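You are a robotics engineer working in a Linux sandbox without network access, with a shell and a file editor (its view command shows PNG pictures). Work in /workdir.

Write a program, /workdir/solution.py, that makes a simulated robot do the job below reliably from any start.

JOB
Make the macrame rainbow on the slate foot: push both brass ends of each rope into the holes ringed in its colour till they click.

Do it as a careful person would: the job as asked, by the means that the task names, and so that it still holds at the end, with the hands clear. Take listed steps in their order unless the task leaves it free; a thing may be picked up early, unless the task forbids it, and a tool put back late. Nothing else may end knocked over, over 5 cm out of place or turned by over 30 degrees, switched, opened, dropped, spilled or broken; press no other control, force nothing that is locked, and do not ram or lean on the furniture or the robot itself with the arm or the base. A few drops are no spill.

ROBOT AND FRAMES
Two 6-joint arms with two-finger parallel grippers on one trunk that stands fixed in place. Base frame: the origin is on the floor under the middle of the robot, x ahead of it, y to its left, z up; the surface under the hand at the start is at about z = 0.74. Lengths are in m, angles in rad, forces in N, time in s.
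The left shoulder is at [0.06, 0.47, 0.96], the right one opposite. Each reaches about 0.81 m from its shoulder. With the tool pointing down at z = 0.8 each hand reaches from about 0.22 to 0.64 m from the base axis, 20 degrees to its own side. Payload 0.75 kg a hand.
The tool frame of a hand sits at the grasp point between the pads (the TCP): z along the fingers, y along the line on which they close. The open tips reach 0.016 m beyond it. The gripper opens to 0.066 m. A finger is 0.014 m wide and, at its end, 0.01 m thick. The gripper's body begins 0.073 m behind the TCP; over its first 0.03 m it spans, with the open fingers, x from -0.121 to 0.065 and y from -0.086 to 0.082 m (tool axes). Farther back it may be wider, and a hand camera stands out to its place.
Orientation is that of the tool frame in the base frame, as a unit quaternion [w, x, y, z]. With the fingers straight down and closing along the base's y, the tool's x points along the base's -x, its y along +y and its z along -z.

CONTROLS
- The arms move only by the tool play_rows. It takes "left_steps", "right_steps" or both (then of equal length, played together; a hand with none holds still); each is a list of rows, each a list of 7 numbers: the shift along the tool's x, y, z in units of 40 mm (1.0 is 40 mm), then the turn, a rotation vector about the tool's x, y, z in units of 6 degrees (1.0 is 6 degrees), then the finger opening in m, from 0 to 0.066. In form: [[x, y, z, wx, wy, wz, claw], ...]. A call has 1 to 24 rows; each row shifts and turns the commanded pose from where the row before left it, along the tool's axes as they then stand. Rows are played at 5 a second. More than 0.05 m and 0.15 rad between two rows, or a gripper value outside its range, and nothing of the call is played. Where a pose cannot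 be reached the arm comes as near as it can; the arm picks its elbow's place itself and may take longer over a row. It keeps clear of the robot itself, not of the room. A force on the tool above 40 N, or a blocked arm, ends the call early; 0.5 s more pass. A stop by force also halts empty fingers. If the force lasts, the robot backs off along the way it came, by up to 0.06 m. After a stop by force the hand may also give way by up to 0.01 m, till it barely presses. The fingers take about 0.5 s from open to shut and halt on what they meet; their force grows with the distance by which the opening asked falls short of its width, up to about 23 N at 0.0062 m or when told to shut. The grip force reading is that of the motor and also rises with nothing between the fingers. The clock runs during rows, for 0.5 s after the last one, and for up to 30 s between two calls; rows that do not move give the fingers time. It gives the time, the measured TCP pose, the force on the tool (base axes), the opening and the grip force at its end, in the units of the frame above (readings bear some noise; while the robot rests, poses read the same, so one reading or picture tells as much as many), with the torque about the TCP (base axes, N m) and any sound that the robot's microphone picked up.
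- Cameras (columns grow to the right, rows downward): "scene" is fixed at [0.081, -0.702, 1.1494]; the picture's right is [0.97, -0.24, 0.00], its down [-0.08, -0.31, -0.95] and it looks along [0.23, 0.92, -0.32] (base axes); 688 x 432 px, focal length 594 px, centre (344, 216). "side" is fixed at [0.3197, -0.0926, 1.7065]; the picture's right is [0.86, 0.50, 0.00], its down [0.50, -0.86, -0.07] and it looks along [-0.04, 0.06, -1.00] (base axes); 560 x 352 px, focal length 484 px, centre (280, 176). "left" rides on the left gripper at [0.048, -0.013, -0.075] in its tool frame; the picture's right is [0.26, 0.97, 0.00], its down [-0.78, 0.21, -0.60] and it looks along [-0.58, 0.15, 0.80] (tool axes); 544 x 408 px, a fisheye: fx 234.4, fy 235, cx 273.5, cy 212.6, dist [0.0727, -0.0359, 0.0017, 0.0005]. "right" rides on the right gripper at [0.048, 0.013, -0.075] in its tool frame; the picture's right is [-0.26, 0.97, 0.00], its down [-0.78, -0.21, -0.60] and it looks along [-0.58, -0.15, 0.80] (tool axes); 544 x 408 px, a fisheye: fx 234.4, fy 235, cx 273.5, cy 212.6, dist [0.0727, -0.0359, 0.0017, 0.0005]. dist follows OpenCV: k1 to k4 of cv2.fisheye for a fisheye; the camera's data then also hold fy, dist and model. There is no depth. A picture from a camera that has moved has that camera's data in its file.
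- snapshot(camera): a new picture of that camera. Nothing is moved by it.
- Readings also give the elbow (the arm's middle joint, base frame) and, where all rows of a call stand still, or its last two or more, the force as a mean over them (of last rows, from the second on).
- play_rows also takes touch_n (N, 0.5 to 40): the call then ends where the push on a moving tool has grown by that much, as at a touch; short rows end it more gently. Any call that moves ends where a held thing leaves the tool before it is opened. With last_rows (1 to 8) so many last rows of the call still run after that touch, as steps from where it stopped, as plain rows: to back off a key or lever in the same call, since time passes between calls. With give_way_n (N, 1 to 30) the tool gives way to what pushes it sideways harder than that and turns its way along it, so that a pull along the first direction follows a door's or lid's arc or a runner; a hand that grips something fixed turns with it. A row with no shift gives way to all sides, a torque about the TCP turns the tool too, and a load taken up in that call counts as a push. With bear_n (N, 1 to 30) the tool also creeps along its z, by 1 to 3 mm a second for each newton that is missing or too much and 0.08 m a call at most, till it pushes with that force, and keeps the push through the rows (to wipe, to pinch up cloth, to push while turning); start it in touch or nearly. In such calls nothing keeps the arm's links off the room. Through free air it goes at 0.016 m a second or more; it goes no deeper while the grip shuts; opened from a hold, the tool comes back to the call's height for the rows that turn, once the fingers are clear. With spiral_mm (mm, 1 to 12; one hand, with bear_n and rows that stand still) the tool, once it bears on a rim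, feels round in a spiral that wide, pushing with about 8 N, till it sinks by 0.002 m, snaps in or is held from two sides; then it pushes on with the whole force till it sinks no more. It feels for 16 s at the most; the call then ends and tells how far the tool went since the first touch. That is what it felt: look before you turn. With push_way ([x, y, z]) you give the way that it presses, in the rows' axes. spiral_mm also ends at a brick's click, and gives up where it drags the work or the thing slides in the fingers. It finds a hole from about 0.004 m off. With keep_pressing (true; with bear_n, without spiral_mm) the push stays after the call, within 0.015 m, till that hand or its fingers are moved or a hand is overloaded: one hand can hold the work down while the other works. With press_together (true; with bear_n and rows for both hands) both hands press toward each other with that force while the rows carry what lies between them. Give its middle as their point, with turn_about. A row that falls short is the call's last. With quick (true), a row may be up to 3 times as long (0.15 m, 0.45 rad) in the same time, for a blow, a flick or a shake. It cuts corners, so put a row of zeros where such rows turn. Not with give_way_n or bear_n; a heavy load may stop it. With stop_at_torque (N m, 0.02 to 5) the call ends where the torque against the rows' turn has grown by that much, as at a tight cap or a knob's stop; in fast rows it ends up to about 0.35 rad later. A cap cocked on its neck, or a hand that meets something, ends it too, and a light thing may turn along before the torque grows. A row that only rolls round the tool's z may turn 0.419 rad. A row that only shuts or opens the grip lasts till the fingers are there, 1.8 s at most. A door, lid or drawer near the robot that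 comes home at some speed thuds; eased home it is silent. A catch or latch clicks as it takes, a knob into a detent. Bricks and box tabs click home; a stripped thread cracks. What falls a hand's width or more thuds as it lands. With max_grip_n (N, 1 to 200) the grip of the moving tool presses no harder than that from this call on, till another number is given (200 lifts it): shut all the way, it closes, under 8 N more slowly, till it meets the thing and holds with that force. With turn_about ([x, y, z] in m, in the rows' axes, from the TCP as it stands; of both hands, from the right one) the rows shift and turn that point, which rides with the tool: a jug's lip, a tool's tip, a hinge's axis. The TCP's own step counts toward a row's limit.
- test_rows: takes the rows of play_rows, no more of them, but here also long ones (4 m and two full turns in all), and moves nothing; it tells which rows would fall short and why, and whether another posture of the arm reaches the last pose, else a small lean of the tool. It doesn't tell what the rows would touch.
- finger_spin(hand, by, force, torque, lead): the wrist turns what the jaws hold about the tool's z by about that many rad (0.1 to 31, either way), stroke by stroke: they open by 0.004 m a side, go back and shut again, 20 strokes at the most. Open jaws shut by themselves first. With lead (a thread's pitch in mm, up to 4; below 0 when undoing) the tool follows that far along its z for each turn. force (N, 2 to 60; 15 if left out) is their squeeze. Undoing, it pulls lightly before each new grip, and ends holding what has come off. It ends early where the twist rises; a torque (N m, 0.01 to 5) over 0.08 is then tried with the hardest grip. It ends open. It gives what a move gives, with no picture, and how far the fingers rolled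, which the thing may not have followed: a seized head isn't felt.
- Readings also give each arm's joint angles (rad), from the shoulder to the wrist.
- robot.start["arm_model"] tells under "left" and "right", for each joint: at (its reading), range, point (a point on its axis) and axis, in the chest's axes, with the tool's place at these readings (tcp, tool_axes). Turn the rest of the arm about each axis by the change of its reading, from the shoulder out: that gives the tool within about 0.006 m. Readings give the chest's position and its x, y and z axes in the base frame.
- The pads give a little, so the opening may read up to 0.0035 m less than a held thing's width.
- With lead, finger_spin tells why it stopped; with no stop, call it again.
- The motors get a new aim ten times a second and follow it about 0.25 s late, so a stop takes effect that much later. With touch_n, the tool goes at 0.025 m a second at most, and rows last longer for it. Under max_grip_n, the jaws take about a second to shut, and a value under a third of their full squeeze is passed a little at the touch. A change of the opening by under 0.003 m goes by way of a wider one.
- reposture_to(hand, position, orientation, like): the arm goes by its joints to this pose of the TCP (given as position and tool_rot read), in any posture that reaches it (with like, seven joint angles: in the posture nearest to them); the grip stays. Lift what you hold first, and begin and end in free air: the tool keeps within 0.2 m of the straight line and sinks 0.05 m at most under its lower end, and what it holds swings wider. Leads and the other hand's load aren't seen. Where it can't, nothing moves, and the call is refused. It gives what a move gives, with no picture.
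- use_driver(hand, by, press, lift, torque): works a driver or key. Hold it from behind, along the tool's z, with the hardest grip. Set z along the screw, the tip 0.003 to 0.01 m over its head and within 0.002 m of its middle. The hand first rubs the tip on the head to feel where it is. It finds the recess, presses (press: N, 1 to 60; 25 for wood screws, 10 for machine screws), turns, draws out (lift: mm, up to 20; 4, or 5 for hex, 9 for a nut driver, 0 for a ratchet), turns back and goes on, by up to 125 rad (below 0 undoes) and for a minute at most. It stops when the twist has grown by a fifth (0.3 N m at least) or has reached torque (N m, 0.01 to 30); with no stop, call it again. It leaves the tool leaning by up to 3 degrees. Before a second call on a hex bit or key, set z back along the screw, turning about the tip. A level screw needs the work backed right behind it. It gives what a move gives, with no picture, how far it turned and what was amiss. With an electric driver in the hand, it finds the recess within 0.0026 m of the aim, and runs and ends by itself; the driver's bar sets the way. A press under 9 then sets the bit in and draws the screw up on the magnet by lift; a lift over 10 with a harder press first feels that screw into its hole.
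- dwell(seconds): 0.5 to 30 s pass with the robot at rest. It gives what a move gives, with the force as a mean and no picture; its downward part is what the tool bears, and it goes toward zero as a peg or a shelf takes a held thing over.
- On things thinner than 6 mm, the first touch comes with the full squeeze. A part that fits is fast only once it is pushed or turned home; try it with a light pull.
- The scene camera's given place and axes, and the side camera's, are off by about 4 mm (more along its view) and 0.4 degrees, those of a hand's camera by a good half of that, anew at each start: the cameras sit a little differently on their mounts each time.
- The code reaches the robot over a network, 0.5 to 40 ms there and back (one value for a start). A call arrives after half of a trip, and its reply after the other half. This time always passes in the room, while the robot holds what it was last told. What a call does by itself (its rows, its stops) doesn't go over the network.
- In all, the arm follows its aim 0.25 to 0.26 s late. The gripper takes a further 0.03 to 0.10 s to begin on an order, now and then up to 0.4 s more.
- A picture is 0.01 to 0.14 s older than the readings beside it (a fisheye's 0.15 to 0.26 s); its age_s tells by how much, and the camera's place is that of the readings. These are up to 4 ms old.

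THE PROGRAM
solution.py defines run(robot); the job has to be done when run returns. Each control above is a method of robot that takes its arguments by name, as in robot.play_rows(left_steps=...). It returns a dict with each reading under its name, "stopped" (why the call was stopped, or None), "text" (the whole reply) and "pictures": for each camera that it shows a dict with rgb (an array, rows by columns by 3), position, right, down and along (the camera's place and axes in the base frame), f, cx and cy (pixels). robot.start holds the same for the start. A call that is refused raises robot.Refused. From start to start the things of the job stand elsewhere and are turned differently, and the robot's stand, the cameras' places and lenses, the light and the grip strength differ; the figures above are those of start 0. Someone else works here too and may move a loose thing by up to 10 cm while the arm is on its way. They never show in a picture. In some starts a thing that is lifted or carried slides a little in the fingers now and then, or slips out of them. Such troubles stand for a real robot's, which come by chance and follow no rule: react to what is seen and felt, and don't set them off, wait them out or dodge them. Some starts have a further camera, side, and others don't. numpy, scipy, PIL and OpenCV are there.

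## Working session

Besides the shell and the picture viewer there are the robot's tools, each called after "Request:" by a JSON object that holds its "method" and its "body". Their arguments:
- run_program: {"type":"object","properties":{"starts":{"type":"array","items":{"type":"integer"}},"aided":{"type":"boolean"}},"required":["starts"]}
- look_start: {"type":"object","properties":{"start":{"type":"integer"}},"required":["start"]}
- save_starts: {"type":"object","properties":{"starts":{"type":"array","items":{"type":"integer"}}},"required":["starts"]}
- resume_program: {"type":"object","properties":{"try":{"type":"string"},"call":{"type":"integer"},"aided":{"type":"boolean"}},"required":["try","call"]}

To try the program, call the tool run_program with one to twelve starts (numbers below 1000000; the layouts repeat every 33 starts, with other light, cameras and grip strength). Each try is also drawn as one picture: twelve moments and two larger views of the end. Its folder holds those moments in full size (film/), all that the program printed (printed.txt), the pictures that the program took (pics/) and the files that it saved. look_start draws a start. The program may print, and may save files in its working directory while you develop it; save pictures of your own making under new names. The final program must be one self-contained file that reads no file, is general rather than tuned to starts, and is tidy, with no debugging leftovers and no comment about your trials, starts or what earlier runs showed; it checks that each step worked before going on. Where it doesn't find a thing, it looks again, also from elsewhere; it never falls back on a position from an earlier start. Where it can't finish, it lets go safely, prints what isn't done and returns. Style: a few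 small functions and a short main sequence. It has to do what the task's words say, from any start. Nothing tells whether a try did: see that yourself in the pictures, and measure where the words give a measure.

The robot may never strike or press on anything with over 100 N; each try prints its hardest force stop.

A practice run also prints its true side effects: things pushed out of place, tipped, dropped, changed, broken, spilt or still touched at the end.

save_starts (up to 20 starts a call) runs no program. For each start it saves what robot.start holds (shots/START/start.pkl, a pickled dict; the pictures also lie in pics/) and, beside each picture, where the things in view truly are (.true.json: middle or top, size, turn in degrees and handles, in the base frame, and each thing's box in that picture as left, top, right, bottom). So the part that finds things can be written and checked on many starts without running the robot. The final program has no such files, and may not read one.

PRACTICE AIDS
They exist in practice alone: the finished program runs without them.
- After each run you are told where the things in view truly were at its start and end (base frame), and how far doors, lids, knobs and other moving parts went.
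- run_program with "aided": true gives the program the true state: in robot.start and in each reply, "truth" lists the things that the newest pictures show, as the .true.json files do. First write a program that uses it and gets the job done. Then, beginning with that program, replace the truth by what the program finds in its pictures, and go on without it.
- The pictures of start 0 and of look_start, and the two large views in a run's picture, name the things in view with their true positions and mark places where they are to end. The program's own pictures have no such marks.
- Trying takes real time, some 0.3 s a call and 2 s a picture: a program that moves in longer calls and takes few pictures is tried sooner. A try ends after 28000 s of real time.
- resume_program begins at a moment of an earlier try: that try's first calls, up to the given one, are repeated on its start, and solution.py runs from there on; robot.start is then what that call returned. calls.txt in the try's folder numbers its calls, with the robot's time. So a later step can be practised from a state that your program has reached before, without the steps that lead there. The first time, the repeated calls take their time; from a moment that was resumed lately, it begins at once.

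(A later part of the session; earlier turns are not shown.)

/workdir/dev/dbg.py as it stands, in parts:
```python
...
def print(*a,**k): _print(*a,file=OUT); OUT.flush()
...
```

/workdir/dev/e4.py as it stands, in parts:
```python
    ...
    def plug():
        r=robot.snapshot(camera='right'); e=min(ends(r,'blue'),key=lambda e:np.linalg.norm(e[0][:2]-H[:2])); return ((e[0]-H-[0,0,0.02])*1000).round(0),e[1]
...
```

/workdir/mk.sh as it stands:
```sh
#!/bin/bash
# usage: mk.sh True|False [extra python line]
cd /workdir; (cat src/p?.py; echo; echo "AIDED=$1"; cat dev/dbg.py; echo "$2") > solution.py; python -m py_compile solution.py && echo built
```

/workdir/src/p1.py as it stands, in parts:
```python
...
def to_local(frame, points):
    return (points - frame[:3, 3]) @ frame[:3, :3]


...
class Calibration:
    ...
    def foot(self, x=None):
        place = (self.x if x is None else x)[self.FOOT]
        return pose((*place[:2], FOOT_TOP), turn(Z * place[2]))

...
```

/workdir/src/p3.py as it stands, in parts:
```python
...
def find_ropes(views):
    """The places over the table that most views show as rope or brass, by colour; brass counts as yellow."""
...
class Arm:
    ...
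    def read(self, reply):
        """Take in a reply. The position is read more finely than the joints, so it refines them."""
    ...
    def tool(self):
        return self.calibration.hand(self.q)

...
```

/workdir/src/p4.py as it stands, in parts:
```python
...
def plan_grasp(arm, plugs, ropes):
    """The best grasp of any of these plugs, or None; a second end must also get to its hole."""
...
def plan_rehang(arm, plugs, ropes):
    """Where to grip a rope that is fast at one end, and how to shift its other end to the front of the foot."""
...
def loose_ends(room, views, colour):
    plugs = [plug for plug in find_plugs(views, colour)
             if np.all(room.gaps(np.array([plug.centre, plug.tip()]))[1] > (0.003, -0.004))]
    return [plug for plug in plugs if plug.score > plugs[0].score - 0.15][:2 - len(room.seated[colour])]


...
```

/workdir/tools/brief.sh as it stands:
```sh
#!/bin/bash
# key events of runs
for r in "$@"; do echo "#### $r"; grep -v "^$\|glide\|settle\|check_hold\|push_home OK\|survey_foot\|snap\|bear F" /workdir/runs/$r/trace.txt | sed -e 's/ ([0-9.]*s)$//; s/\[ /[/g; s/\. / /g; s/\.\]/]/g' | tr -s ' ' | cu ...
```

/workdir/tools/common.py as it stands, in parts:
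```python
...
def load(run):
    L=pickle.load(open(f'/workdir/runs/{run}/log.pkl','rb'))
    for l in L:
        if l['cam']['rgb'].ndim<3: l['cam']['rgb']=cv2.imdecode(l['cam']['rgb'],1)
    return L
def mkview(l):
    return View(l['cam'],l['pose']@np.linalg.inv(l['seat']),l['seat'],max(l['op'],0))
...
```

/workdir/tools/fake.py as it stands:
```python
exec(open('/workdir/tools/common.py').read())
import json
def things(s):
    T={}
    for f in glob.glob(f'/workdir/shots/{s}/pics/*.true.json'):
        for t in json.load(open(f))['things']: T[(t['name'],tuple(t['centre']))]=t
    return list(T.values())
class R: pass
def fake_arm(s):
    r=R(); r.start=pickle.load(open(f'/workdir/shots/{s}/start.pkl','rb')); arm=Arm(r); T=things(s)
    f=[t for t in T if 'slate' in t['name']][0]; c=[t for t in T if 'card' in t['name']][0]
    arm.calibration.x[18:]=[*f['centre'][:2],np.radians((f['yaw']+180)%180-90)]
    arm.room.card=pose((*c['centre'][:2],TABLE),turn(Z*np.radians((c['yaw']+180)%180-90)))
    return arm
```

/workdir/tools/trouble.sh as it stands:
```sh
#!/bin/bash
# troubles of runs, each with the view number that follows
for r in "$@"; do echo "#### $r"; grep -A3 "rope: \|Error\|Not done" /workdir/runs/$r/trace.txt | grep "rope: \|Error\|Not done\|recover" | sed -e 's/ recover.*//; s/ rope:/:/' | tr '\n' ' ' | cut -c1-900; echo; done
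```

```bash
cd /workdir && cat > tools/t22.py <<'E'
exec(open('/workdir/tools/fake.py').read())
from multiprocessing import Pool
def arm_from(run,l):
    arm=fake_arm(int(run.split('start')[1])%33); arm.calibration.x=l['x'].copy(); arm.room.card=l['card']; arm.q=arm.command=l['q']; arm.width=l['op']; arm.room.seated=l['seated']
    return arm
def _g(arm,g): return 'cost %.2f foot %s ax %s z %s w%d'%(g.cost,(to_local(arm.calibration.foot(),g.plug.centre)*1000).round(),g.plug.axis.round(2),g.tool[:3,2].round(2),g.wrist)
def one(job):
    run,k=job; L=load(run); l=L[k]; arm=arm_from(run,l)
    colour=[c for c,s in l['seated'].items() if len(s)==1]
    if not colour: return None
    colour=colour[0]; views=[mkview(L[i]) for i in l['survey']]
    t=time.time(); plugs=loose_ends(arm.room,views,colour); ropes=find_ropes(views); t1=time.time()
    g=plan_grasp(arm,plugs,ropes); t2=time.time()
    o='%s:%d %s %s %s | %s (%.0fs %.0fs)'%(run,k,colour,l['seated'][colour],['%.2f'%p.score for p in plugs],'none' if g is None else _g(arm,g),t1-t,t2-t1)
    if plugs and (g is None or g.cost>3.5):
        d=plan_rehang(arm,plugs,ropes); o+='\n      plug %s %s rehang %s (%.0fs)'%((to_local(arm.calibration.foot(),plugs[0].centre)*1000).round(),plugs[0].axis,'none' if d is None else _g(arm,d[0])+str(d[1]),time.time()-t2)
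    return o
if __name__=='__main__':
  jobs=[]
  for run in sys.argv[1:]:
    L=pickle.load(open(f'/workdir/runs/{run}/log.pkl','rb'))
    jobs+=[(run,k) for k,l in enumerate(L) if 'survey' in l and any(len(s)==1 for s in l['seated'].values())]
  for r in Pool(2).imap(one,jobs): print(r,flush=True)
E
time OMP_NUM_THREADS=1 python tools/t22.py 028_start6 028_start3 028_start21 028_start0 028_start5 028_start1
```

```text
028_start6:21 red {1} ['0.77'] | cost 0.97 foot [-52.  33.  -9.] ax [-0.45 -0.07 -0.89] z [ 0.41  0.23 -0.88] w1 (3s 1s)
028_start6:27 red {1} ['0.82'] | cost 0.41 foot [-56.  26. -11.] ax [-0.63 -0.2  -0.75] z [ 0.36  0.01 -0.93] w1 (3s 1s)
028_start6:32 red {1} ['0.73'] | cost 0.21 foot [-55.  27. -11.] ax [-0.66 -0.22 -0.72] z [ 0.27  0.17 -0.95] w1 (3s 1s)
028_start6:34 red {1} ['0.86'] | cost 0.49 foot [-54.  26. -12.] ax [-0.68 -0.21 -0.7 ] z [ 0.27  0.08 -0.96] w1 (5s 1s)
028_start6:39 red {1} ['0.69'] | cost 0.33 foot [-54.  30. -11.] ax [-0.54 -0.2  -0.82] z [ 0.45  0.09 -0.89] w1 (4s 2s)
028_start6:41 red {1} ['0.83'] | cost 0.56 foot [-52.  29. -12.] ax [-0.68 -0.22 -0.7 ] z [ 0.25  0.16 -0.96] w1 (6s 1s)
028_start6:73 yellow {1} ['0.88'] | cost 1.14 foot [-49.   9.  -7.] ax [-0.38 -0.11 -0.92] z [ 0.34  0.19 -0.92] w1 (4s 1s)
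028_start6:98 blue {-1} ['0.77'] | cost 0.58 foot [-6.  4. 27.] ax [-0.24 -0.1  -0.96] z [ 0.7   0.2  -0.68] w1 (3s 2s)
028_start3:22 red {1} ['0.76'] | none (3s 0s)
      plug [-38. 139. -13.] [-0.702 -0.302 -0.645] rehang none (2s)
028_start3:26 red {1} ['0.73'] | none (3s 0s)
      plug [-38. 139. -12.] [-0.639 -0.242 -0.73 ] rehang cost 1.67 foot [-10. 152.  21.] ax [-0.64 -0.24 -0.73] z [ 0.71  0.61 -0.35] w-1[-0.049 -0.135  0.039] (2s)
028_start3:28 red {1} ['0.84'] | none (4s 0s)
      plug [-38. 139. -12.] [-0.644 -0.244 -0.725] rehang cost 1.51 foot [-10. 152.  21.] ax [-0.64 -0.24 -0.73] z [ 0.7   0.61 -0.36] w-1[-0.049 -0.135  0.039] (2s)
028_start3:31 red {1} ['0.82'] | none (3s 1s)
      plug [-38. 139. -12.] [-0.709 -0.282 -0.646] rehang none (1s)
028_start3:34 red {1} ['0.78'] | none (3s 0s)
      plug [-38. 139. -12.] [-0.659 -0.271 -0.702] rehang cost 1.96 foot [-10. 154.  19.] ax [-0.66 -0.27 -0.7 ] z [ 0.67  0.64 -0.38] w-1[-0.049 -0.135  0.039] (1s)
028_start3:38 red {1} ['0.73'] | none (3s 0s)
      plug [-38. 139. -12.] [-0.658 -0.256 -0.708] rehang cost 1.94 foot [ -9. 153.  20.] ax [-0.66 -0.26 -0.71] z [ 0.69  0.62 -0.38] w-1[-0.05  -0.136  0.039] (1s)
028_start3:40 red {1} ['0.84'] | none (4s 0s)
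      plug [-38. 139. -12.] [-0.658 -0.251 -0.71 ] rehang cost 1.78 foot [ -9. 153.  20.] ax [-0.66 -0.25 -0.71] z [ 0.69  0.62 -0.38] w-1[-0.05  -0.136  0.039] (1s)
028_start3:43 red {1} ['0.81'] | none (3s 0s)
      plug [-38. 139. -12.] [-0.71  -0.283 -0.644] rehang none (2s)
028_start3:46 red {1} ['0.77'] | none (3s 0s)
      plug [-39. 139. -12.] [-0.667 -0.272 -0.694] rehang cost 1.92 foot [-10. 154.  19.] ax [-0.67 -0.27 -0.69] z [ 0.66  0.64 -0.39] w-1[-0.049 -0.135  0.039] (2s)
028_start3:50 red {1} ['0.68'] | none (3s 0s)
      plug [-38. 139. -12.] [-0.658 -0.258 -0.707] rehang cost 1.87 foot [ -9. 153.  19.] ax [-0.66 -0.26 -0.71] z [ 0.68  0.62 -0.38] w-1[-0.049 -0.136  0.04 ] (2s)
028_start3:52 red {1} ['0.80'] | none (4s 0s)
      plug [-38. 139. -12.] [-0.663 -0.25  -0.706] rehang cost 1.77 foot [ -9. 153.  19.] ax [-0.66 -0.25 -0.71] z [ 0.69  0.61 -0.38] w-1[-0.049 -0.135  0.039] (2s)
028_start21:19 red {-1} [] | none (2s 0s)
028_start21:23 red {-1} ['0.79'] | none (3s 1s)
      plug [ -28. -140.  -11.] [-0.615 -0.141 -0.776] rehang cost 0.17 foot [  -9. -140.   12.] ax [-0.61 -0.14 -0.78] z [ 0.79  0.54 -0.29] w-1[-0.079  0.125  0.04 ] (3s)
028_start21:26 red {-1} [] | none (2s 0s)
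028_start21:29 red {-1} [] | none (3s 0s)
028_start21:33 red {-1} ['0.78'] | none (3s 1s)
      plug [ -28. -140.  -11.] [-0.631 -0.143 -0.763] rehang cost 0.13 foot [  -9. -140.   12.] ax [-0.63 -0.14 -0.76] z [ 0.78  0.54 -0.3 ] w-1[-0.078  0.125  0.039] (3s)
028_start21:36 red {-1} [] | none (3s 0s)
028_start21:39 red {-1} [] | none (2s 0s)
028_start21:43 red {-1} ['0.78'] | none (4s 1s)
      plug [ -28. -140.  -11.] [-0.595 -0.136 -0.792] rehang cost 0.24 foot [  -0. -140.   25.] ax [-0.59 -0.14 -0.79] z [ 0.81  0.53 -0.26] w-1[-0.078  0.125  0.04 ] (3s)
028_start0:40 red {1} ['0.60'] | cost 0.98 foot [-8. 52. 14.] ax [-0.87  0.14 -0.47] z [ 0.02  0.24 -0.97] w1 (5s 1s)
028_start0:41 red {1} ['0.67'] | cost 0.96 foot [-8. 52. 15.] ax [-0.86  0.14 -0.49] z [ 0.05  0.31 -0.95] w1 (6s 1s)
028_start0:65 yellow {-1} ['0.89'] | cost 0.78 foot [-50. -16.  -9.] ax [-0.51  0.12 -0.85] z [ 0.35 -0.14 -0.92] w-1 (5s 1s)
028_start0:70 yellow {-1} ['0.93'] | cost 0.75 foot [-50. -23.  -8.] ax [-0.5   0.02 -0.86] z [ 0.49 -0.26 -0.83] w1 (4s 1s)
028_start0:96 blue {1} ['0.56'] | cost 1.31 foot [ 24. -22.  23.] ax [ 0.47 -0.32 -0.82] z [-0.31  0.35 -0.88] w1 (4s 2s)
028_start0:100 blue {1} [] | none (3s 0s)
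028_start0:104 blue {1} [] | none (4s 0s)
028_start0:108 blue {1} ['0.54'] | cost 1.33 foot [ 25. -22.  22.] ax [ 0.47 -0.32 -0.83] z [-0.31  0.36 -0.88] w1 (4s 2s)
028_start0:112 blue {1} [] | none (3s 0s)
028_start0:116 blue {1} [] | none (4s 0s)
028_start5:36 red {1} [] | none (3s 0s)
028_start5:39 red {1} [] | none (2s 0s)
028_start5:42 red {1} [] | none (3s 0s)
028_start5:46 red {1} [] | none (3s 0s)
028_start5:49 red {1} [] | none (2s 0s)
028_start5:52 red {1} [] | none (3s 0s)
028_start5:56 red {1} [] | none (3s 0s)
028_start1:34 red {1} ['0.86'] | cost 1.44 foot [-52.  45. -13.] ax [-0.66  0.3  -0.69] z [ 0.34  0.22 -0.91] w1 (4s 1s)
028_start1:58 yellow {1} ['0.83'] | cost 1.55 foot [-46.   8.  -6.] ax [-0.27 -0.03 -0.96] z [ 0.5  -0.13 -0.86] w1 (4s 2s)
028_start1:82 blue {-1} [] | none (3s 0s)
028_start1:85 blue {-1} [] | none (4s 0s)
028_start1:88 blue {-1} ['0.55'] | cost 0.92 foot [16. 26. 26.] ax [ 0.42  0.2  -0.89] z [-0.49  0.25 -0.84] w1 (3s 2s)
028_start1:89 blue {-1} [] | none (4s 0s)
028_start1:92 blue {-1} [] | none (3s 0s)
028_start1:95 blue {-1} [] | none (4s 0s)
028_start1:98 blue {-1} ['0.55'] | cost 1.03 foot [16. 26. 26.] ax [ 0.41  0.21 -0.89] z [-0.48  0.64 -0.6 ] w1 (3s 2s)
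028_start1:99 blue {-1} [] | none (3s 0s)
028_start1:102 blue {-1} [] | none (3s 0s)
028_start1:105 blue {-1} [] | none (4s 0s)
real	2m28.966s
user	4m39.876s
sys	0m9.813s
```

```bash
cd /workdir && ./mk.sh True "G['max']=7"
```

```text
built
```

Request:
{"method": "run_program", "body": {"starts": [5,0,21,3,1,16,15,10,18,7,9,11], "aided": true}}

```text
start 5: the program ran to its end; ended at 666 s after 470 calls; force stops 0; side effects: none; picture: runs/029_start5/film.png
truly, at the start (base frame, m): blue rope middle [0.395, -0.128, 0.747]; blue rope brass end middle [0.351, -0.082, 0.748], turned 24.0 degrees; blue rope brass end middle [0.388, -0.065, 0.748], turned -154.0 degrees; yellow rope middle [0.29, -0.044, 0.747]; yellow rope brass end middle [0.277, 0.042, 0.748], turned -17.0 degrees; yellow rope brass end middle [0.316, 0.034, 0.748], turned 170.0 degrees; red rope middle [0.219, -0.093, 0.747]; red rope brass end middle [0.199, 0.009, 0.748], turned 8.0 degrees; red rope brass end middle [0.238, 0.014, 0.748], turned -173.0 degrees; rainbow picture card middle [0.466, 0.168, 0.803], turned -96.0 degrees; slate rainbow foot middle [0.488, -0.136, 0.756], turned -96.0 degrees; maroon cord middle [0.616, 0.048, 0.741]; white cord middle [0.616, -0.238, 0.741]
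truly, at the end (base frame, m): blue rope middle [0.486, -0.156, 0.842]; blue rope brass end middle [0.476, -0.174, 0.778], turned -32.0 degrees; blue rope brass end middle [0.482, -0.112, 0.79], turned -26.0 degrees; yellow rope middle [0.487, -0.141, 0.849]; yellow rope brass end middle [0.49, -0.076, 0.778], turned -15.0 degrees; yellow rope brass end middle [0.473, -0.201, 0.778], turned -33.0 degrees; red rope middle [0.477, -0.143, 0.877]; red rope brass end middle [0.468, -0.229, 0.778], turned -32.0 degrees; red rope brass end middle [0.494, -0.048, 0.778], turned -6.0 degrees; slate rainbow foot middle [0.481, -0.138, 0.756], turned -98.0 degrees; rainbow picture card middle [0.466, 0.168, 0.803], turned -96.0 degrees; white cord middle [0.616, -0.238, 0.741]; maroon cord middle [0.616, 0.048, 0.741]
  return _methods._mean(a, axis=axis, dtype=dtype,
  ret = ret.dtype.type(ret / rcount)
SEATED {'red': {1, -1}, 'yellow': {1, -1}, 'blue': {-1}}

start 0: the program ran to its end; ended at 861 s after 614 calls; force stops 0; side effects: none; picture: runs/029_start0/film.png
truly, at the start (base frame, m): blue rope middle [0.357, -0.038, 0.747]; blue rope brass end middle [0.352, 0.025, 0.748], turned -15.0 degrees; blue rope brass end middle [0.391, 0.016, 0.748], turned 168.0 degrees; yellow rope middle [0.242, -0.026, 0.757]; yellow rope brass end middle [0.26, 0.057, 0.748], turned -114.0 degrees; yellow rope brass end middle [0.305, 0.031, 0.748], turned 157.0 degrees; red rope middle [0.247, -0.117, 0.753]; red rope brass end middle [0.198, -0.015, 0.748], turned -154.0 degrees; red rope brass end middle [0.264, -0.019, 0.748], turned 178.0 degrees; rainbow picture card middle [0.504, 0.179, 0.803], turned -79.0 degrees; slate rainbow foot middle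 [0.508, -0.08, 0.756], turned -107.0 degrees; maroon cord middle [0.616, 0.048, 0.741]; white cord middle [0.616, -0.238, 0.741]
truly, at the end (base frame, m): blue rope middle [0.498, -0.092, 0.842]; blue rope brass end middle [0.493, -0.116, 0.778], turned -33.0 degrees; blue rope brass end middle [0.521, -0.05, 0.79], turned -27.0 degrees; yellow rope middle [0.499, -0.082, 0.856]; yellow rope brass end middle [0.485, -0.142, 0.779], turned -56.0 degrees; yellow rope brass end middle [0.522, -0.02, 0.778], turned -60.0 degrees; red rope middle [0.5, -0.077, 0.874]; red rope brass end middle [0.477, -0.169, 0.778], turned 12.0 degrees; red rope brass end middle [0.53, 0.007, 0.778], turned 5.0 degrees; slate rainbow foot middle [0.504, -0.081, 0.756], turned -107.0 degrees; white cord middle [0.616, -0.238, 0.741]; maroon cord middle [0.616, 0.048, 0.741]; rainbow picture card middle [0.504, 0.179, 0.803], turned -79.0 degrees
SEATED {'red': {1, -1}, 'yellow': {1, -1}, 'blue': {-1}}

start 21: the program ran to its end; ended at 793 s after 551 calls; force stops 0; side effects: none; picture: runs/029_start21/film.png
truly, at the start (base frame, m): blue rope middle [0.332, -0.016, 0.747]; blue rope brass end middle [0.328, 0.048, 0.748], turned -149.0 degrees; blue rope brass end middle [0.361, 0.034, 0.748], turned 159.0 degrees; yellow rope middle [0.261, -0.141, 0.747]; yellow rope brass end middle [0.268, -0.062, 0.748], turned -24.0 degrees; yellow rope brass end middle [0.289, -0.062, 0.748], turned 175.0 degrees; red rope middle [0.214, -0.022, 0.747]; red rope brass end middle [0.202, 0.083, 0.748], turned -2.0 degrees; red rope brass end middle [0.241, 0.081, 0.748], turned 175.0 degrees; rainbow picture card middle [0.447, 0.208, 0.803], turned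 -97.0 degrees; slate rainbow foot middle [0.473, -0.062, 0.756], turned -76.0 degrees; maroon cord middle [0.616, 0.048, 0.741]; white cord middle [0.616, -0.238, 0.741]
truly, at the end (base frame, m): blue rope middle [0.463, -0.062, 0.837]; blue rope brass end middle [0.473, -0.103, 0.779], turned 22.0 degrees; blue rope brass end middle [0.456, -0.034, 0.779], turned 26.0 degrees; yellow rope middle [0.466, -0.069, 0.858]; yellow rope brass end middle [0.479, -0.13, 0.779], turned 11.0 degrees; yellow rope brass end middle [0.45, -0.007, 0.778], turned 6.0 degrees; red rope middle [0.472, -0.067, 0.877]; red rope brass end middle [0.486, -0.157, 0.778], turned 49.0 degrees; red rope brass end middle [0.443, 0.021, 0.779], turned 38.0 degrees; slate rainbow foot middle [0.465, -0.068, 0.756], turned -76.0 degrees; rainbow picture card middle [0.447, 0.208, 0.803], turned -97.0 degrees; maroon cord middle [0.616, 0.048, 0.741]; white cord middle [0.616, -0.238, 0.741]
SEATED {'red': {1, -1}, 'yellow': {1, -1}, 'blue': {1, -1}}

start 3: the program ran to its end; ended at 692 s after 503 calls; force stops 0; side effects: none; picture: runs/029_start3/film.png
truly, at the start (base frame, m): blue rope middle [0.361, -0.104, 0.747]; blue rope brass end middle [0.373, -0.042, 0.748], turned -31.0 degrees; blue rope brass end middle [0.408, -0.061, 0.748], turned 152.0 degrees; yellow rope middle [0.273, -0.009, 0.747]; yellow rope brass end middle [0.283, 0.078, 0.748], turned -106.0 degrees; yellow rope brass end middle [0.321, 0.06, 0.748], turned -135.0 degrees; red rope middle [0.249, -0.322, 0.753]; red rope brass end middle [0.338, -0.266, 0.749], turned -9.0 degrees; red rope brass end middle [0.335, -0.325, 0.749], turned 26.0 degrees; rainbow picture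 card middle [0.431, 0.202, 0.803], turned -104.0 degrees; slate rainbow foot middle [0.504, -0.08, 0.756], turned -95.0 degrees; maroon cord middle [0.616, 0.048, 0.741]; white cord middle [0.616, -0.238, 0.741]
truly, at the end (base frame, m): blue rope middle [0.497, -0.084, 0.838]; blue rope brass end middle [0.493, -0.119, 0.778], turned -21.0 degrees; blue rope brass end middle [0.5, -0.048, 0.779], turned 11.0 degrees; yellow rope middle [0.497, -0.084, 0.858]; yellow rope brass end middle [0.49, -0.147, 0.778], turned -20.0 degrees; yellow rope brass end middle [0.502, -0.021, 0.778], turned 4.0 degrees; red rope middle [0.513, -0.092, 0.873]; red rope brass end middle [0.505, 0.007, 0.778], turned 167.0 degrees; red rope brass end middle [0.487, -0.175, 0.778], turned -173.0 degrees; slate rainbow foot middle [0.496, -0.084, 0.756], turned -95.0 degrees; rainbow picture card middle [0.431, 0.202, 0.803], turned -104.0 degrees; maroon cord middle [0.616, 0.048, 0.741]; white cord middle [0.616, -0.238, 0.741]
SEATED {'red': {1, -1}, 'yellow': {1, -1}, 'blue': {1, -1}}

start 1: the program ran to its end; ended at 739 s after 552 calls; force stops 0; side effects: none; picture: runs/029_start1/film.png
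truly, at the start (base frame, m): blue rope middle [0.316, -0.084, 0.747]; blue rope brass end middle [0.315, -0.022, 0.748], turned -149.0 degrees; blue rope brass end middle [0.355, -0.033, 0.748], turned 162.0 degrees; yellow rope middle [0.3, -0.176, 0.75]; yellow rope brass end middle [0.274, -0.08, 0.748], turned 176.0 degrees; yellow rope brass end middle [0.384, -0.127, 0.75], turned 119.0 degrees; red rope middle [0.173, -0.249, 0.746]; red rope brass end middle [0.193, -0.146, 0.748], turned -103.0 degrees; red rope brass end middle [0.23, -0.16, 0.748], turned 158.0 degrees; rainbow picture card middle [0.468, 0.118, 0.803], turned -110.0 degrees; slate rainbow foot middle [0.448, -0.142, 0.756], turned -95.0 degrees; maroon cord middle [0.616, -0.002, 0.741]; white cord middle [0.616, -0.288, 0.741]
truly, at the end (base frame, m): blue rope middle [0.439, -0.147, 0.838]; blue rope brass end middle [0.434, -0.181, 0.779], turned -23.0 degrees; blue rope brass end middle [0.442, -0.11, 0.779], turned -24.0 degrees; yellow rope middle [0.425, -0.143, 0.855]; yellow rope brass end middle [0.431, -0.209, 0.779], turned -42.0 degrees; yellow rope brass end middle [0.445, -0.082, 0.778], turned -10.0 degrees; red rope middle [0.451, -0.146, 0.876]; red rope brass end middle [0.428, -0.236, 0.779], turned 39.0 degrees; red rope brass end middle [0.448, -0.054, 0.778], turned -3.0 degrees; slate rainbow foot middle [0.438, -0.145, 0.756], turned -96.0 degrees; rainbow picture card middle [0.468, 0.118, 0.803], turned -110.0 degrees; maroon cord middle [0.616, -0.002, 0.741]; white cord middle [0.616, -0.288, 0.741]
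SEATED {'red': {1, -1}, 'yellow': {1, -1}, 'blue': {1, -1}}

start 16: the program ran to its end; ended at 680 s after 481 calls; force stops 0; side effects: none; picture: runs/029_start16/film.png
truly, at the start (base frame, m): blue rope middle [0.325, -0.173, 0.747]; blue rope brass end middle [0.345, -0.113, 0.748], turned -38.0 degrees; blue rope brass end middle [0.377, -0.136, 0.748], turned 145.0 degrees; yellow rope middle [0.321, -0.066, 0.747]; yellow rope brass end middle [0.347, 0.014, 0.748], turned -41.0 degrees; yellow rope brass end middle [0.381, -0.006, 0.748], turned 152.0 degrees; red rope middle [0.15, -0.105, 0.743]; red rope brass end middle [0.194, -0.01, 0.748], turned -113.0 degrees; red rope brass end middle [0.227, -0.033, 0.748], turned 144.0 degrees; rainbow picture card middle [0.475, 0.197, 0.803], turned -84.0 degrees; slate rainbow foot middle [0.5, -0.063, 0.756], turned -76.0 degrees; white cord middle [0.616, -0.238, 0.741]
truly, at the end (base frame, m): blue rope middle [0.493, -0.068, 0.838]; blue rope brass end middle [0.5, -0.102, 0.778], turned -1.0 degrees; blue rope brass end middle [0.483, -0.033, 0.778], turned 17.0 degrees; yellow rope middle [0.491, -0.068, 0.858]; yellow rope brass end middle [0.507, -0.129, 0.778], turned 19.0 degrees; yellow rope brass end middle [0.475, -0.006, 0.778], turned 36.0 degrees; red rope middle [0.506, -0.064, 0.875]; red rope brass end middle [0.514, -0.156, 0.778], turned 46.0 degrees; red rope brass end middle [0.468, 0.021, 0.778], turned 11.0 degrees; slate rainbow foot middle [0.491, -0.068, 0.756], turned -75.0 degrees; rainbow picture card middle [0.475, 0.197, 0.803], turned -84.0 degrees; maroon cord middle [0.616, 0.048, 0.741]; white cord middle [0.616, -0.238, 0.741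]
SEATED {'red': {1, -1}, 'yellow': {1, -1}, 'blue': {1, -1}}

start 15: the program ran to its end; ended at 611 s after 426 calls; force stops 0; side effects: none; picture: runs/029_start15/film.png
truly, at the start (base frame, m): blue rope middle [0.319, -0.036, 0.747]; blue rope brass end middle [0.335, 0.026, 0.748], turned -127.0 degrees; blue rope brass end middle [0.369, 0.004, 0.748], turned 148.0 degrees; yellow rope middle [0.364, -0.129, 0.76]; yellow rope brass end middle [0.385, -0.202, 0.749], turned -34.0 degrees; yellow rope brass end middle [0.426, -0.184, 0.749], turned -20.0 degrees; red rope middle [0.278, -0.047, 0.758]; red rope brass end middle [0.193, 0.016, 0.748], turned 38.0 degrees; red rope brass end middle [0.223, 0.044, 0.749], turned -4.0 degrees; slate rainbow foot middle [0.493, -0.115, 0.756], turned -78.0 degrees; rainbow picture card middle [0.506, 0.149, 0.803], turned -87.0 degrees; maroon cord middle [0.616, 0.048, 0.741]; white cord middle [0.616, -0.238, 0.741]
truly, at the end (base frame, m): blue rope middle [0.486, -0.12, 0.838]; blue rope brass end middle [0.491, -0.155, 0.778], turned -38.0 degrees; blue rope brass end middle [0.478, -0.085, 0.778], turned -10.0 degrees; yellow rope middle [0.51, -0.112, 0.848]; yellow rope brass end middle [0.473, -0.058, 0.778], turned 156.0 degrees; yellow rope brass end middle [0.496, -0.182, 0.778], turned 165.0 degrees; red rope middle [0.486, -0.12, 0.873]; red rope brass end middle [0.502, -0.21, 0.778], turned 67.0 degrees; red rope brass end middle [0.468, -0.03, 0.778], turned 40.0 degrees; slate rainbow foot middle [0.485, -0.12, 0.756], turned -79.0 degrees; rainbow picture card middle [0.506, 0.149, 0.803], turned -87.0 degrees; maroon cord middle [0.616, 0.048, 0.741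]; white cord middle [0.616, -0.238, 0.741]
SEATED {'red': {1, -1}, 'yellow': {1, -1}, 'blue': {1, -1}}

start 10: the program ran to its end; ended at 887 s after 598 calls; force stops 0; side effects: none; picture: runs/029_start10/film.png
truly, at the start (base frame, m): blue rope middle [0.343, 0.016, 0.747]; blue rope brass end middle [0.346, 0.081, 0.748], turned -31.0 degrees; blue rope brass end middle [0.382, 0.063, 0.748], turned 155.0 degrees; yellow rope middle [0.289, -0.056, 0.753]; yellow rope brass end middle [0.265, 0.021, 0.748], turned -3.0 degrees; yellow rope brass end middle [0.305, 0.021, 0.748], turned -174.0 degrees; red rope middle [0.221, -0.101, 0.747]; red rope brass end middle [0.19, 0.0, 0.748], turned 9.0 degrees; red rope brass end middle [0.229, 0.005, 0.748], turned -174.0 degrees; rainbow picture card middle [0.518, 0.2, 0.803], turned -86.0 degrees; slate rainbow foot middle [0.462, -0.052, 0.756], turned -90.0 degrees; maroon cord middle [0.616, 0.098, 0.741]; white cord middle [0.616, -0.188, 0.741]
truly, at the end (base frame, m): blue rope middle [0.349, 0.026, 0.747]; blue rope brass end middle [0.351, 0.092, 0.748], turned -27.0 degrees; blue rope brass end middle [0.393, 0.072, 0.748], turned 150.0 degrees; yellow rope middle [0.412, -0.305, 0.754]; yellow rope brass end middle [0.358, -0.244, 0.748], turned -33.0 degrees; yellow rope brass end middle [0.38, -0.235, 0.748], turned -154.0 degrees; red rope middle [0.471, -0.054, 0.876]; red rope brass end middle [0.458, -0.145, 0.778], turned 31.0 degrees; red rope brass end middle [0.46, 0.039, 0.778], turned 0.0 degrees; slate rainbow foot middle [0.459, -0.053, 0.756], turned -91.0 degrees; white cord middle [0.616, -0.188, 0.741]; red tea towel middle [0.492, -0.654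, 0.756]; blue napkin middle [0.282, -0.667, 0.754]
SEATED {'red': {1, -1}, 'yellow': set(), 'blue': set()}

start 18: the program ran to its end; ended at 657 s after 452 calls; force stops 0; side effects: none; picture: runs/029_start18/film.png
truly, at the start (base frame, m): blue rope middle [0.359, -0.081, 0.747]; blue rope brass end middle [0.343, -0.02, 0.748], turned -5.0 degrees; blue rope brass end middle [0.383, -0.022, 0.748], turned 177.0 degrees; yellow rope middle [0.285, -0.161, 0.747]; yellow rope brass end middle [0.265, -0.079, 0.748], turned -12.0 degrees; yellow rope brass end middle [0.305, -0.079, 0.748], turned -177.0 degrees; red rope middle [0.22, -0.063, 0.747]; red rope brass end middle [0.267, 0.027, 0.748], turned -24.0 degrees; red rope brass end middle [0.303, 0.009, 0.748], turned 154.0 degrees; slate rainbow foot middle [0.518, -0.153, 0.756], turned -78.0 degrees; rainbow picture card middle [0.489, 0.143, 0.803], turned -84.0 degrees; white cord middle [0.616, -0.288, 0.741]; maroon cord middle [0.616, -0.002, 0.741]
truly, at the end (base frame, m): blue rope middle [0.507, -0.159, 0.838]; blue rope brass end middle [0.515, -0.193, 0.779], turned -1.0 degrees; blue rope brass end middle [0.499, -0.124, 0.778], turned 23.0 degrees; yellow rope middle [0.509, -0.158, 0.858]; yellow rope brass end middle [0.521, -0.22, 0.778], turned 36.0 degrees; yellow rope brass end middle [0.493, -0.096, 0.779], turned 29.0 degrees; red rope middle [0.528, -0.162, 0.873]; red rope brass end middle [0.527, -0.247, 0.778], turned 49.0 degrees; red rope brass end middle [0.487, -0.069, 0.778], turned 12.0 degrees; slate rainbow foot middle [0.507, -0.158, 0.756], turned -77.0 degrees; maroon cord middle [0.616, -0.002, 0.741]; rainbow picture card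 middle [0.489, 0.143, 0.803], turned -84.0 degrees; white cord middle [0.616, -0.288, 0.741]
SEATED {'red': {1, -1}, 'yellow': {1, -1}, 'blue': {1, -1}}

start 7: the program ran to its end; ended at 895 s after 605 calls; force stops 0; side effects: none; picture: runs/029_start7/film.png
truly, at the start (base frame, m): blue rope middle [0.413, -0.144, 0.747]; blue rope brass end middle [0.391, -0.085, 0.748], turned 179.0 degrees; blue rope brass end middle [0.431, -0.083, 0.748], turned -178.0 degrees; yellow rope middle [0.354, -0.096, 0.748]; yellow rope brass end middle [0.337, -0.013, 0.748], turned 180.0 degrees; yellow rope brass end middle [0.377, -0.012, 0.748], turned -179.0 degrees; red rope middle [0.293, -0.159, 0.747]; red rope brass end middle [0.256, -0.063, 0.748], turned 20.0 degrees; red rope brass end middle [0.294, -0.05, 0.748], turned -159.0 degrees; rainbow picture card middle [0.456, 0.158, 0.803], turned -92.0 degrees; slate rainbow foot middle [0.515, -0.139, 0.756], turned -100.0 degrees; white cord middle [0.666, -0.288, 0.741]
truly, at the end (base frame, m): blue rope middle [0.492, -0.151, 0.838]; blue rope brass end middle [0.48, -0.184, 0.779], turned -28.0 degrees; blue rope brass end middle [0.501, -0.117, 0.778], turned -27.0 degrees; yellow rope middle [0.491, -0.154, 0.858]; yellow rope brass end middle [0.472, -0.211, 0.779], turned 2.0 degrees; yellow rope brass end middle [0.509, -0.09, 0.778], turned 2.0 degrees; red rope middle [0.486, -0.157, 0.878]; red rope brass end middle [0.464, -0.238, 0.78], turned -33.0 degrees; red rope brass end middle [0.517, -0.063, 0.778], turned -12.0 degrees; slate rainbow foot middle [0.491, -0.151, 0.756], turned -107.0 degrees; rainbow picture card middle [0.456, 0.158, 0.803], turned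 -92.0 degrees; maroon cord middle [0.666, -0.002, 0.741]; white cord middle [0.666, -0.288, 0.741]
SEATED {'red': {1, -1}, 'yellow': {1, -1}, 'blue': {1, -1}}

start 9: the program ran to its end; ended at 715 s after 519 calls; force stops 0; side effects: none; picture: runs/029_start9/film.png
truly, at the start (base frame, m): blue rope middle [0.382, -0.044, 0.747]; blue rope brass end middle [0.394, 0.019, 0.748], turned 158.0 degrees; blue rope brass end middle [0.428, -0.001, 0.748], turned 150.0 degrees; yellow rope middle [0.324, -0.044, 0.751]; yellow rope brass end middle [0.311, 0.037, 0.748], turned -160.0 degrees; yellow rope brass end middle [0.35, 0.038, 0.748], turned -166.0 degrees; red rope middle [0.244, -0.105, 0.747]; red rope brass end middle [0.221, -0.002, 0.748], turned 3.0 degrees; red rope brass end middle [0.261, 0.0, 0.748], turned -179.0 degrees; slate rainbow foot middle [0.525, -0.122, 0.756], turned -91.0 degrees; rainbow picture card middle [0.529, 0.144, 0.803], turned -85.0 degrees
truly, at the end (base frame, m): blue rope middle [0.515, -0.116, 0.842]; blue rope brass end middle [0.54, -0.158, 0.79], turned 15.0 degrees; blue rope brass end middle [0.514, -0.091, 0.779], turned 15.0 degrees; yellow rope middle [0.518, -0.13, 0.857]; yellow rope brass end middle [0.516, -0.19, 0.778], turned 6.0 degrees; yellow rope brass end middle [0.514, -0.063, 0.778], turned 15.0 degrees; red rope middle [0.524, -0.126, 0.877]; red rope brass end middle [0.517, -0.218, 0.778], turned 33.0 degrees; red rope brass end middle [0.514, -0.035, 0.779], turned 7.0 degrees; slate rainbow foot middle [0.515, -0.127, 0.756], turned -89.0 degrees; white cord middle [0.616, -0.238, 0.741]; maroon cord middle [0.616, 0.048, 0.741]; rainbow picture card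 middle [0.529, 0.144, 0.803], turned -85.0 degrees
SEATED {'red': {1, -1}, 'yellow': {1, -1}, 'blue': {1}}

start 11: the program ran to its end; ended at 704 s after 515 calls; force stops 0; side effects: none; picture: runs/029_start11/film.png
truly, at the start (base frame, m): blue rope middle [0.368, -0.187, 0.747]; blue rope brass end middle [0.407, -0.137, 0.748], turned -16.0 degrees; blue rope brass end middle [0.369, -0.123, 0.748], turned -22.0 degrees; yellow rope middle [0.343, -0.065, 0.747]; yellow rope brass end middle [0.353, 0.019, 0.748], turned -20.0 degrees; yellow rope brass end middle [0.391, 0.006, 0.748], turned -20.0 degrees; red rope middle [0.275, -0.155, 0.747]; red rope brass end middle [0.244, -0.054, 0.748], turned 8.0 degrees; red rope brass end middle [0.283, -0.05, 0.748], turned -174.0 degrees; rainbow picture card middle [0.514, 0.127, 0.803], turned -81.0 degrees; slate rainbow foot middle [0.506, -0.17, 0.756], turned -110.0 degrees; white cord middle [0.616, -0.288, 0.741]; maroon cord middle [0.616, -0.002, 0.741]
truly, at the end (base frame, m): blue rope middle [0.496, -0.173, 0.838]; blue rope brass end middle [0.509, -0.14, 0.779], turned 140.0 degrees; blue rope brass end middle [0.483, -0.206, 0.779], turned 143.0 degrees; yellow rope middle [0.495, -0.174, 0.859]; yellow rope brass end middle [0.473, -0.233, 0.779], turned -27.0 degrees; yellow rope brass end middle [0.519, -0.114, 0.778], turned -7.0 degrees; red rope middle [0.502, -0.176, 0.878]; red rope brass end middle [0.463, -0.259, 0.779], turned -11.0 degrees; red rope brass end middle [0.529, -0.088, 0.778], turned -22.0 degrees; slate rainbow foot middle [0.496, -0.173, 0.756], turned -111.0 degrees; maroon cord middle [0.616, -0.002, 0.741]; rainbow picture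 card middle [0.514, 0.127, 0.803], turned -81.0 degrees; white cord middle [0.616, -0.288, 0.741]
SEATED {'red': {1, -1}, 'yellow': {1, -1}, 'blue': {1, -1}}
```

```bash
cd /workdir && cp -r src src_bak_029 && tools/trouble.sh $(cd runs; ls -d 029_*); tools/brief.sh 029_start5 | tail -42
```

```text
#### 029_start0
red: the plug is not where it was seen [45 62s v12] yellow: something is in the fingers' way [263 387s v52] blue: no loose end can be gripped [531 762s v100] blue: no loose end can be gripped [550 785s v104] blue: no loose end can be gripped [579 820s v110] blue: no loose end can be gripped [595 838s v114] blue: no loose end can be gripped [614 861s v118] 

#### 029_start1
red: something is in the fingers' way [51 68s v11] red: something is in the fingers' way [86 116s v18] red: the fingers missed the rope [116 158s v24] red: the fingers missed the rope [146 198s v30] 

#### 029_start10
yellow: something is in the fingers' way [238 328s v43] yellow: something is in the fingers' way [313 446s v58] yellow: something is in the fingers' way [402 587s v75] yellow: something is in the fingers' way [445 650s v84] yellow: something is in the fingers' way [525 776s v99] yellow: something is in the fingers' way [565 843s v107] yellow: something is in the fingers' way [598 887s v114] 

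#### 029_start11
red: something is in the fingers' way [44 57s v10] 

#### 029_start15

#### 029_start16

#### 029_start18
blue: the arm fell short: it took another posture [376 554s v65] blue: the arm fell short: it took another posture [378 558s v65] blue: the arm fell short: it took another posture [383 567s v65] 

#### 029_start21
yellow: something is in the fingers' way [201 282s v37] blue: no loose end can be gripped [480 682s v88] 

#### 029_start3
blue: no clear way for the hand blue: no loose end can be gripped [418 570s v81] 

#### 029_start5
red: the arm fell short: it took another posture [119 170s v21] red: the arm fell short: it took another posture [121 173s v21] red: the arm fell short: it took another posture [123 177s v21] red: the arm fell short: it took another posture [125 180s v21] red: the arm fell short: it took another posture [127 183s v21] blue: the arm fell short: stopped (right hand): the held thing left the tool; the commanded pose is now the measured one [387 544s v66] blue: the arm fell short: it took another posture [470 666s v81] 

#### 029_start7
yellow: the fingers did not close on the ferrule [397 605s v58] 

#### 029_start9
blue: no loose end can be gripped [363 506s v68] blue: no loose end can be gripped [394 546s v74] blue: no loose end can be gripped [417 577s v80] blue: no loose end can be gripped [441 609s v86] blue: no loose end can be gripped [472 650s v92] blue: no loose end can be gripped [495 682s v98] blue: no loose end can be gripped [519 715s v104] 

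[155 222s v26] refine_plug moved [0.6 -0.7 -0.7] score 0.90 close 0.80
[160 229s v27] pick_up held [7.8 0.4 13 ] ang 64 fit 0.24 w 0.0145
[168 238s v27] carry_second heading 0
[181 256s v29] enter_hole probe -1.0 depth 6.5 tip [-1.5 -91.4 -6.5]
[186 265s v29] press True depth 25.7
[197 278s v31] inspect {'red': {1, -1}, 'yellow': set(), 'blue': set()}
[220 301s v37] loose_ends yellow 0.87@[311 25 748][0.1 1 -0 ] 0.84@[270 30 748][0.1 1 -0 ]
[220 301s v37] plan_grasp cost 0.15 at [311 25 748] (foot [-188 144 -24]) ax [0.1 0.99 -0.01] z [0.05 0.45 -0.89] op 0.029 wrist 1
[224 314s v38] refine_plug moved [0.2 0.5 -0.5] score 0.93 close 0.94
[232 325s v39] pick_up held [1.4 -0.4 13.1] ang 63 fit 0.62 w 0.0145
[240 335s v41] hanging_side side 1
[251 347s v42] carry_first heading -12 side -1
[274 377s v46] enter_hole probe -1.0 depth 4.6 tip [ 1 -63.9 -4.6]
[279 387s v46] press True depth 20.6
[300 414s v49] loose_ends yellow 0.82@[416 -234 766][-0.1 0.1 -1 ]
[300 414s v49] plan_grasp cost 1.27 at [416 -234 766] (foot [-47 -100 -6]) ax [-0.14 0.11 -0.98] z [0.71 -0.05 -0.7 ] op 0.029 wrist 1
[303 423s v50] refine_plug moved [-0.5 -0.3 0.1] score 0.93 close 0.91
[309 431s v51] pick_up held [2.3 -0.3 12.6] ang 52 fit 0.14 w 0.0146
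[314 436s v51] carry_second heading 20
[327 455s v53] enter_hole probe -1.0 depth 4.9 tip [0.1 64.2 -4.9]
[332 465s v53] press True depth 20.8
[342 476s v55] inspect {'red': {1, -1}, 'yellow': {1, -1}, 'blue': set()}
[361 493s v61] loose_ends blue 0.74@[348 -91 749][-0.4 0.9 -0 ] 0.67@[385 -71 749][-0.4 0.9 -0 ]
[367 504s v63] loose_ends blue 0.82@[348 -91 749][-0.4 0.9 -0 ] 0.80@[385 -71 749][-0.4 0.9 -0 ]
[367 504s v63] plan_grasp cost 0.55 at [348 -91 749] (foot [-134 34 -23]) ax [-0.43 0.9 -0.02] z [-0.05 0.47 -0.88] op 0.029 wrist 1
[373 523s v64] refine_plug moved [-0.4 -0.2 0.1] score 0.87 close 0.94
[378 530s v65] pick_up held [3.2 0.1 15.5] ang 64 fit 0.64 w 0.0146
 [381 535.7 reposture_to] {'stopped': 'stopped (right hand): the held thing left the tool; the commanded pose is now the measured one', 'stopped (right hand)': 'the held 
blue rope: the arm fell short: stopped (right hand): the held thing left the tool; the commanded pose is now the measured one
[387 544s v66] recover opening 0.066
[408 564s v72] loose_ends blue 0.72@[343 -86 749][-0.3 0.9 -0 ] 0.68@[384 -72 749][-0.3 1 -0 ]
[414 574s v74] loose_ends blue 0.80@[343 -86 749][-0.3 0.9 -0 ] 0.80@[384 -71 749][-0.3 1 -0 ]
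[414 574s v74] plan_grasp cost 0.14 at [343 -86 749] (foot [-139 38 -23]) ax [-0.32 0.95 -0.02] z [-0.13 0.43 -0.89] op 0.029 wrist 1
[421 594s v75] refine_plug moved [-0.3 -0.2 0.3] score 0.84 close 0.87
[428 604s v76] pick_up held [6.7 -0 11.5] ang 63 fit 0.68 w 0.0144
[436 614s v78] hanging_side side 1
[447 626s v79] carry_first heading -24 side -1
[455 637s v81] enter_hole probe -1.0 depth 5.8 tip [-0.7 -35.1 -5.8]
[461 652s v81] press True depth 22.2
blue rope: the arm fell short: it took another posture
[470 666s v81] recover opening 0.066
SEATED {'red': {1, -1}, 'yellow': {1, -1}, 'blue': {-1}}
```

```bash
cd /workdir && cat tools/multi.py tools/show.py tools/moves.py; python tools/moves.py $(cd runs; ls -d 029_*)
```

```text
exec(open('/workdir/tools/common.py').read())
# multi.py cols width RUN:i,j RUN:k ...
ims=[];labs=[]
for a in sys.argv[3:]:
    run,idx=a.split(':'); L=load(run)
    for i in idx.split(','):
        l=L[int(i)]; im=l['cam']['rgb'][...,::-1].copy()
        if 'held' in l:
            v=mkview(l); p=Plug(*l['held'])
            for x,y in v.project(plug_outline(p.seen_from(l['seat']))[0]): cv2.circle(im,(int(x+.5),int(y+.5)),1,(0,255,0),-1)
        ims.append(im[:340]); labs.append(run.split('start')[1]+':'+i)
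mont(ims,'/workdir/view/a.png',int(sys.argv[1]),int(sys.argv[2]),labs)
exec(open('/workdir/tools/common.py').read())
# show.py run idx,idx,... [cols] [width] [crop]
run=sys.argv[1]; L=load(run); ims=[]; idx=[int(i) for i in sys.argv[2].split(',')]
crop=len(sys.argv)>5
for i in idx:
    l=L[i]; v=mkview(l); im=l['cam']['rgb'][...,::-1].copy(); S=1
    if crop: S=4; im=cv2.resize(im,None,fx=S,fy=S,interpolation=cv2.INTER_CUBIC)
    if 'held' in l:
        p=Plug(*l['held']); px=v.project(plug_outline(p.seen_from(l['seat']))[0])
        for x,y in px: cv2.circle(im,(int((x+.5)*S),int((y+.5)*S)),1,(0,255,0),-1)
    if crop:
        P,_=foot_outline(to_local(l['foot'],l['pose'][:3,3]))
        for x,y in v.pixels(to_world(l['foot'],P[0])): cv2.circle(im,(int((x+.5)*S),int((y+.5)*S)),1,(255,255,0),-1)
        im=im[40*S:230*S,150*S:370*S]
    ims.append(im)
mont(ims,'/workdir/view/a.png',int(sys.argv[3]) if len(sys.argv)>3 else 3,int(sys.argv[4]) if len(sys.argv)>4 else 544,[str(i) for i in idx])
import pickle,sys,numpy as np
# moves.py RUN.. : when card, foot and cords moved
for run in sys.argv[1:]:
    L=pickle.load(open(f'/workdir/runs/{run}/log.pkl','rb')); last={}; out=[]
    for i,l in enumerate(L):
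        for t in l['truth'] or []:
            n=t['name']
            if 'rope' in n or 'centre' not in t: continue
            p=np.r_[t['centre'],np.radians(t.get('yaw') or 0)*0.1*('cord' not in n)]
            if n in last and np.abs(p-last[n][1]).max()>0.003:
                d=p-last[n][1]; out.append('%s v%d-%d (%s) %s %.0fdeg'%(n.split()[-1],last[n][0],i,l['fn'][-2],(d[:3]*1000).round().astype(int),np.degrees(d[3]*10)))
            last[n]=(i,p)
    print(run,'; '.join(out))
029_start0 
029_start1 foot v55-56 (views_of) [-3  0  0] -1deg
029_start10 
029_start11 foot v82-83 (views_of) [-3 -2  0] -1deg
029_start15 
029_start16 
029_start18 foot v41-42 (views_of) [-3 -1  0] 1deg; foot v65-66 (views_of) [-2 -1  0] 2deg
029_start21 
029_start3 foot v41-42 (views_of) [-2 -2  0] 2deg
029_start5 
029_start7 foot v26-27 (g) [-6 -2  0] -3deg; foot v30-31 (g) [-8 -2  8] -4deg; foot v31-32 (g) [ 4 -3 -8] 2deg; foot v36-37 (g) [-3 -2  0] -1deg; foot v38-39 (views_of) [-3  0  0] -2deg
029_start9 foot v39-40 (views_of) [-2 -1  0] 2deg
```

```bash
cd /workdir && tools/brief.sh 029_start5 | sed -n 8,32p; grep -n -B12 "took another posture" runs/029_start18/trace.txt | head -60 | cut -c1-200; sed -n 370,385p runs/029_start18/calls.txt | cut -c1-330
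```

```text
[73 103s v16] refine_plug moved [0.3 0.2 -0.3] score 0.91 close 0.96
[82 115s v17] pick_up held [2.9 -0.2 12.9] ang 61 fit 0.59 w 0.0145
[84 118s v18] curl -1.90
[97 135s v19] carry_first heading 0 side 1
[105 146s v21] enter_hole probe -1.0 depth 4.0 tip [1.1 91.9 -4 ]
[110 156s v21] press True depth 21.7
red rope: the arm fell short: it took another posture
[119 170s v21] recover opening 0.066
red rope: the arm fell short: it took another posture
[121 173s v21] recover opening 0.066
red rope: the arm fell short: it took another posture
[123 177s v21] recover opening 0.066
red rope: the arm fell short: it took another posture
[125 180s v21] recover opening 0.066
red rope: the arm fell short: it took another posture
[127 183s v21] recover opening 0.066
[147 208s v25] loose_ends red 0.92@[388 -104 763][-0.5 0.2 -0.8]
[147 208s v25] plan_grasp cost 0.59 at [388 -104 763] (foot [-96 26 -9]) ax [-0.55 0.22 -0.81] z [0.36 0.67 -0.65] op 0.029 wrist 1
[155 222s v26] refine_plug moved [0.6 -0.7 -0.7] score 0.90 close 0.80
[160 229s v27] pick_up held [7.8 0.4 13 ] ang 64 fit 0.24 w 0.0145
[168 238s v27] carry_second heading 0
[181 256s v29] enter_hole probe -1.0 depth 6.5 tip [-1.5 -91.4 -6.5]
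[186 265s v29] press True depth 25.7
[197 278s v31] inspect {'red': {1, -1}, 'yellow': set(), 'blue': set()}
[220 301s v37] loose_ends yellow 0.87@[311 25 748][0.1 1 -0 ] 0.84@[270 30 748][0.1 1 -0 ]
145-[362 529s v65]      glide miss [ 0.8 -0.6  1.2] [ 0.1 -0.5  0.1] F [-3. -3.  5.]
146-[363 531s v65]      glide miss [1.4 0.2 2.6] [-0.1 -0.2  0.4] F [-4. -5.  7.]
147-[364 533s v65]      glide miss [1.  0.5 2.1] [ 0.1 -0.3 -0.1] F [ 2. -0.  4.]
148-[364 533s v65] enter_hole probe -1.0 depth 4.1 tip [ 0.5 36.  -4.1] (71.2s)
149-   [365] bear F [-5.4, -3.5, 25.0] z 0.7768
150-   [365 538.0 play_rows] {'heard': 'snap'}
151-[367 540s v65]      glide miss [-1.  -0.3 -6.7] [0.3 0.7 0.4] F [  8.   7. -12.]
152-[368 542s v65]      glide miss [-3.6 -1.4 -6.2] [-0.5  1.1 -0.9] F [  7.   8. -13.]
153-[369 543s v65] press True depth 13.8 (27.5s)
154-[371 546s v65]      glide miss [0.4 1.1 1.1] [ 0.1 -0.1 -0.2] F [ 5.  4. -6.]
155-[372 548s v65]      glide miss [ 0.  -0.4  1.9] [ 0.1 -0.1  0.1] F [ 5.  2. -5.]
156-[373 550s v65] push_home OK (108.6s)
157:blue rope: the arm fell short: it took another posture
158-[376 554s v65] recover opening 0.066 (0.0s)
159:blue rope: the arm fell short: it took another posture
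160-[378 558s v65] recover opening 0.066 (0.0s)
161:blue rope: the arm fell short: it took another posture
370 544.2 s play_rows
371 546.4 s play_rows
372 548.3 s play_rows
373 549.8 s play_rows
374 551.7 s reposture_to
375 553.4 s reposture_to
376 554.4 s reposture_to
377 556.6 s reposture_to
378 557.7 s reposture_to
379 560.0 s reposture_to
380 562.0 s reposture_to
381 563.9 s reposture_to
382 565.7 s reposture_to
383 567.0 s reposture_to
384 568.7 s reposture_to
385 570.3 s reposture_to
```

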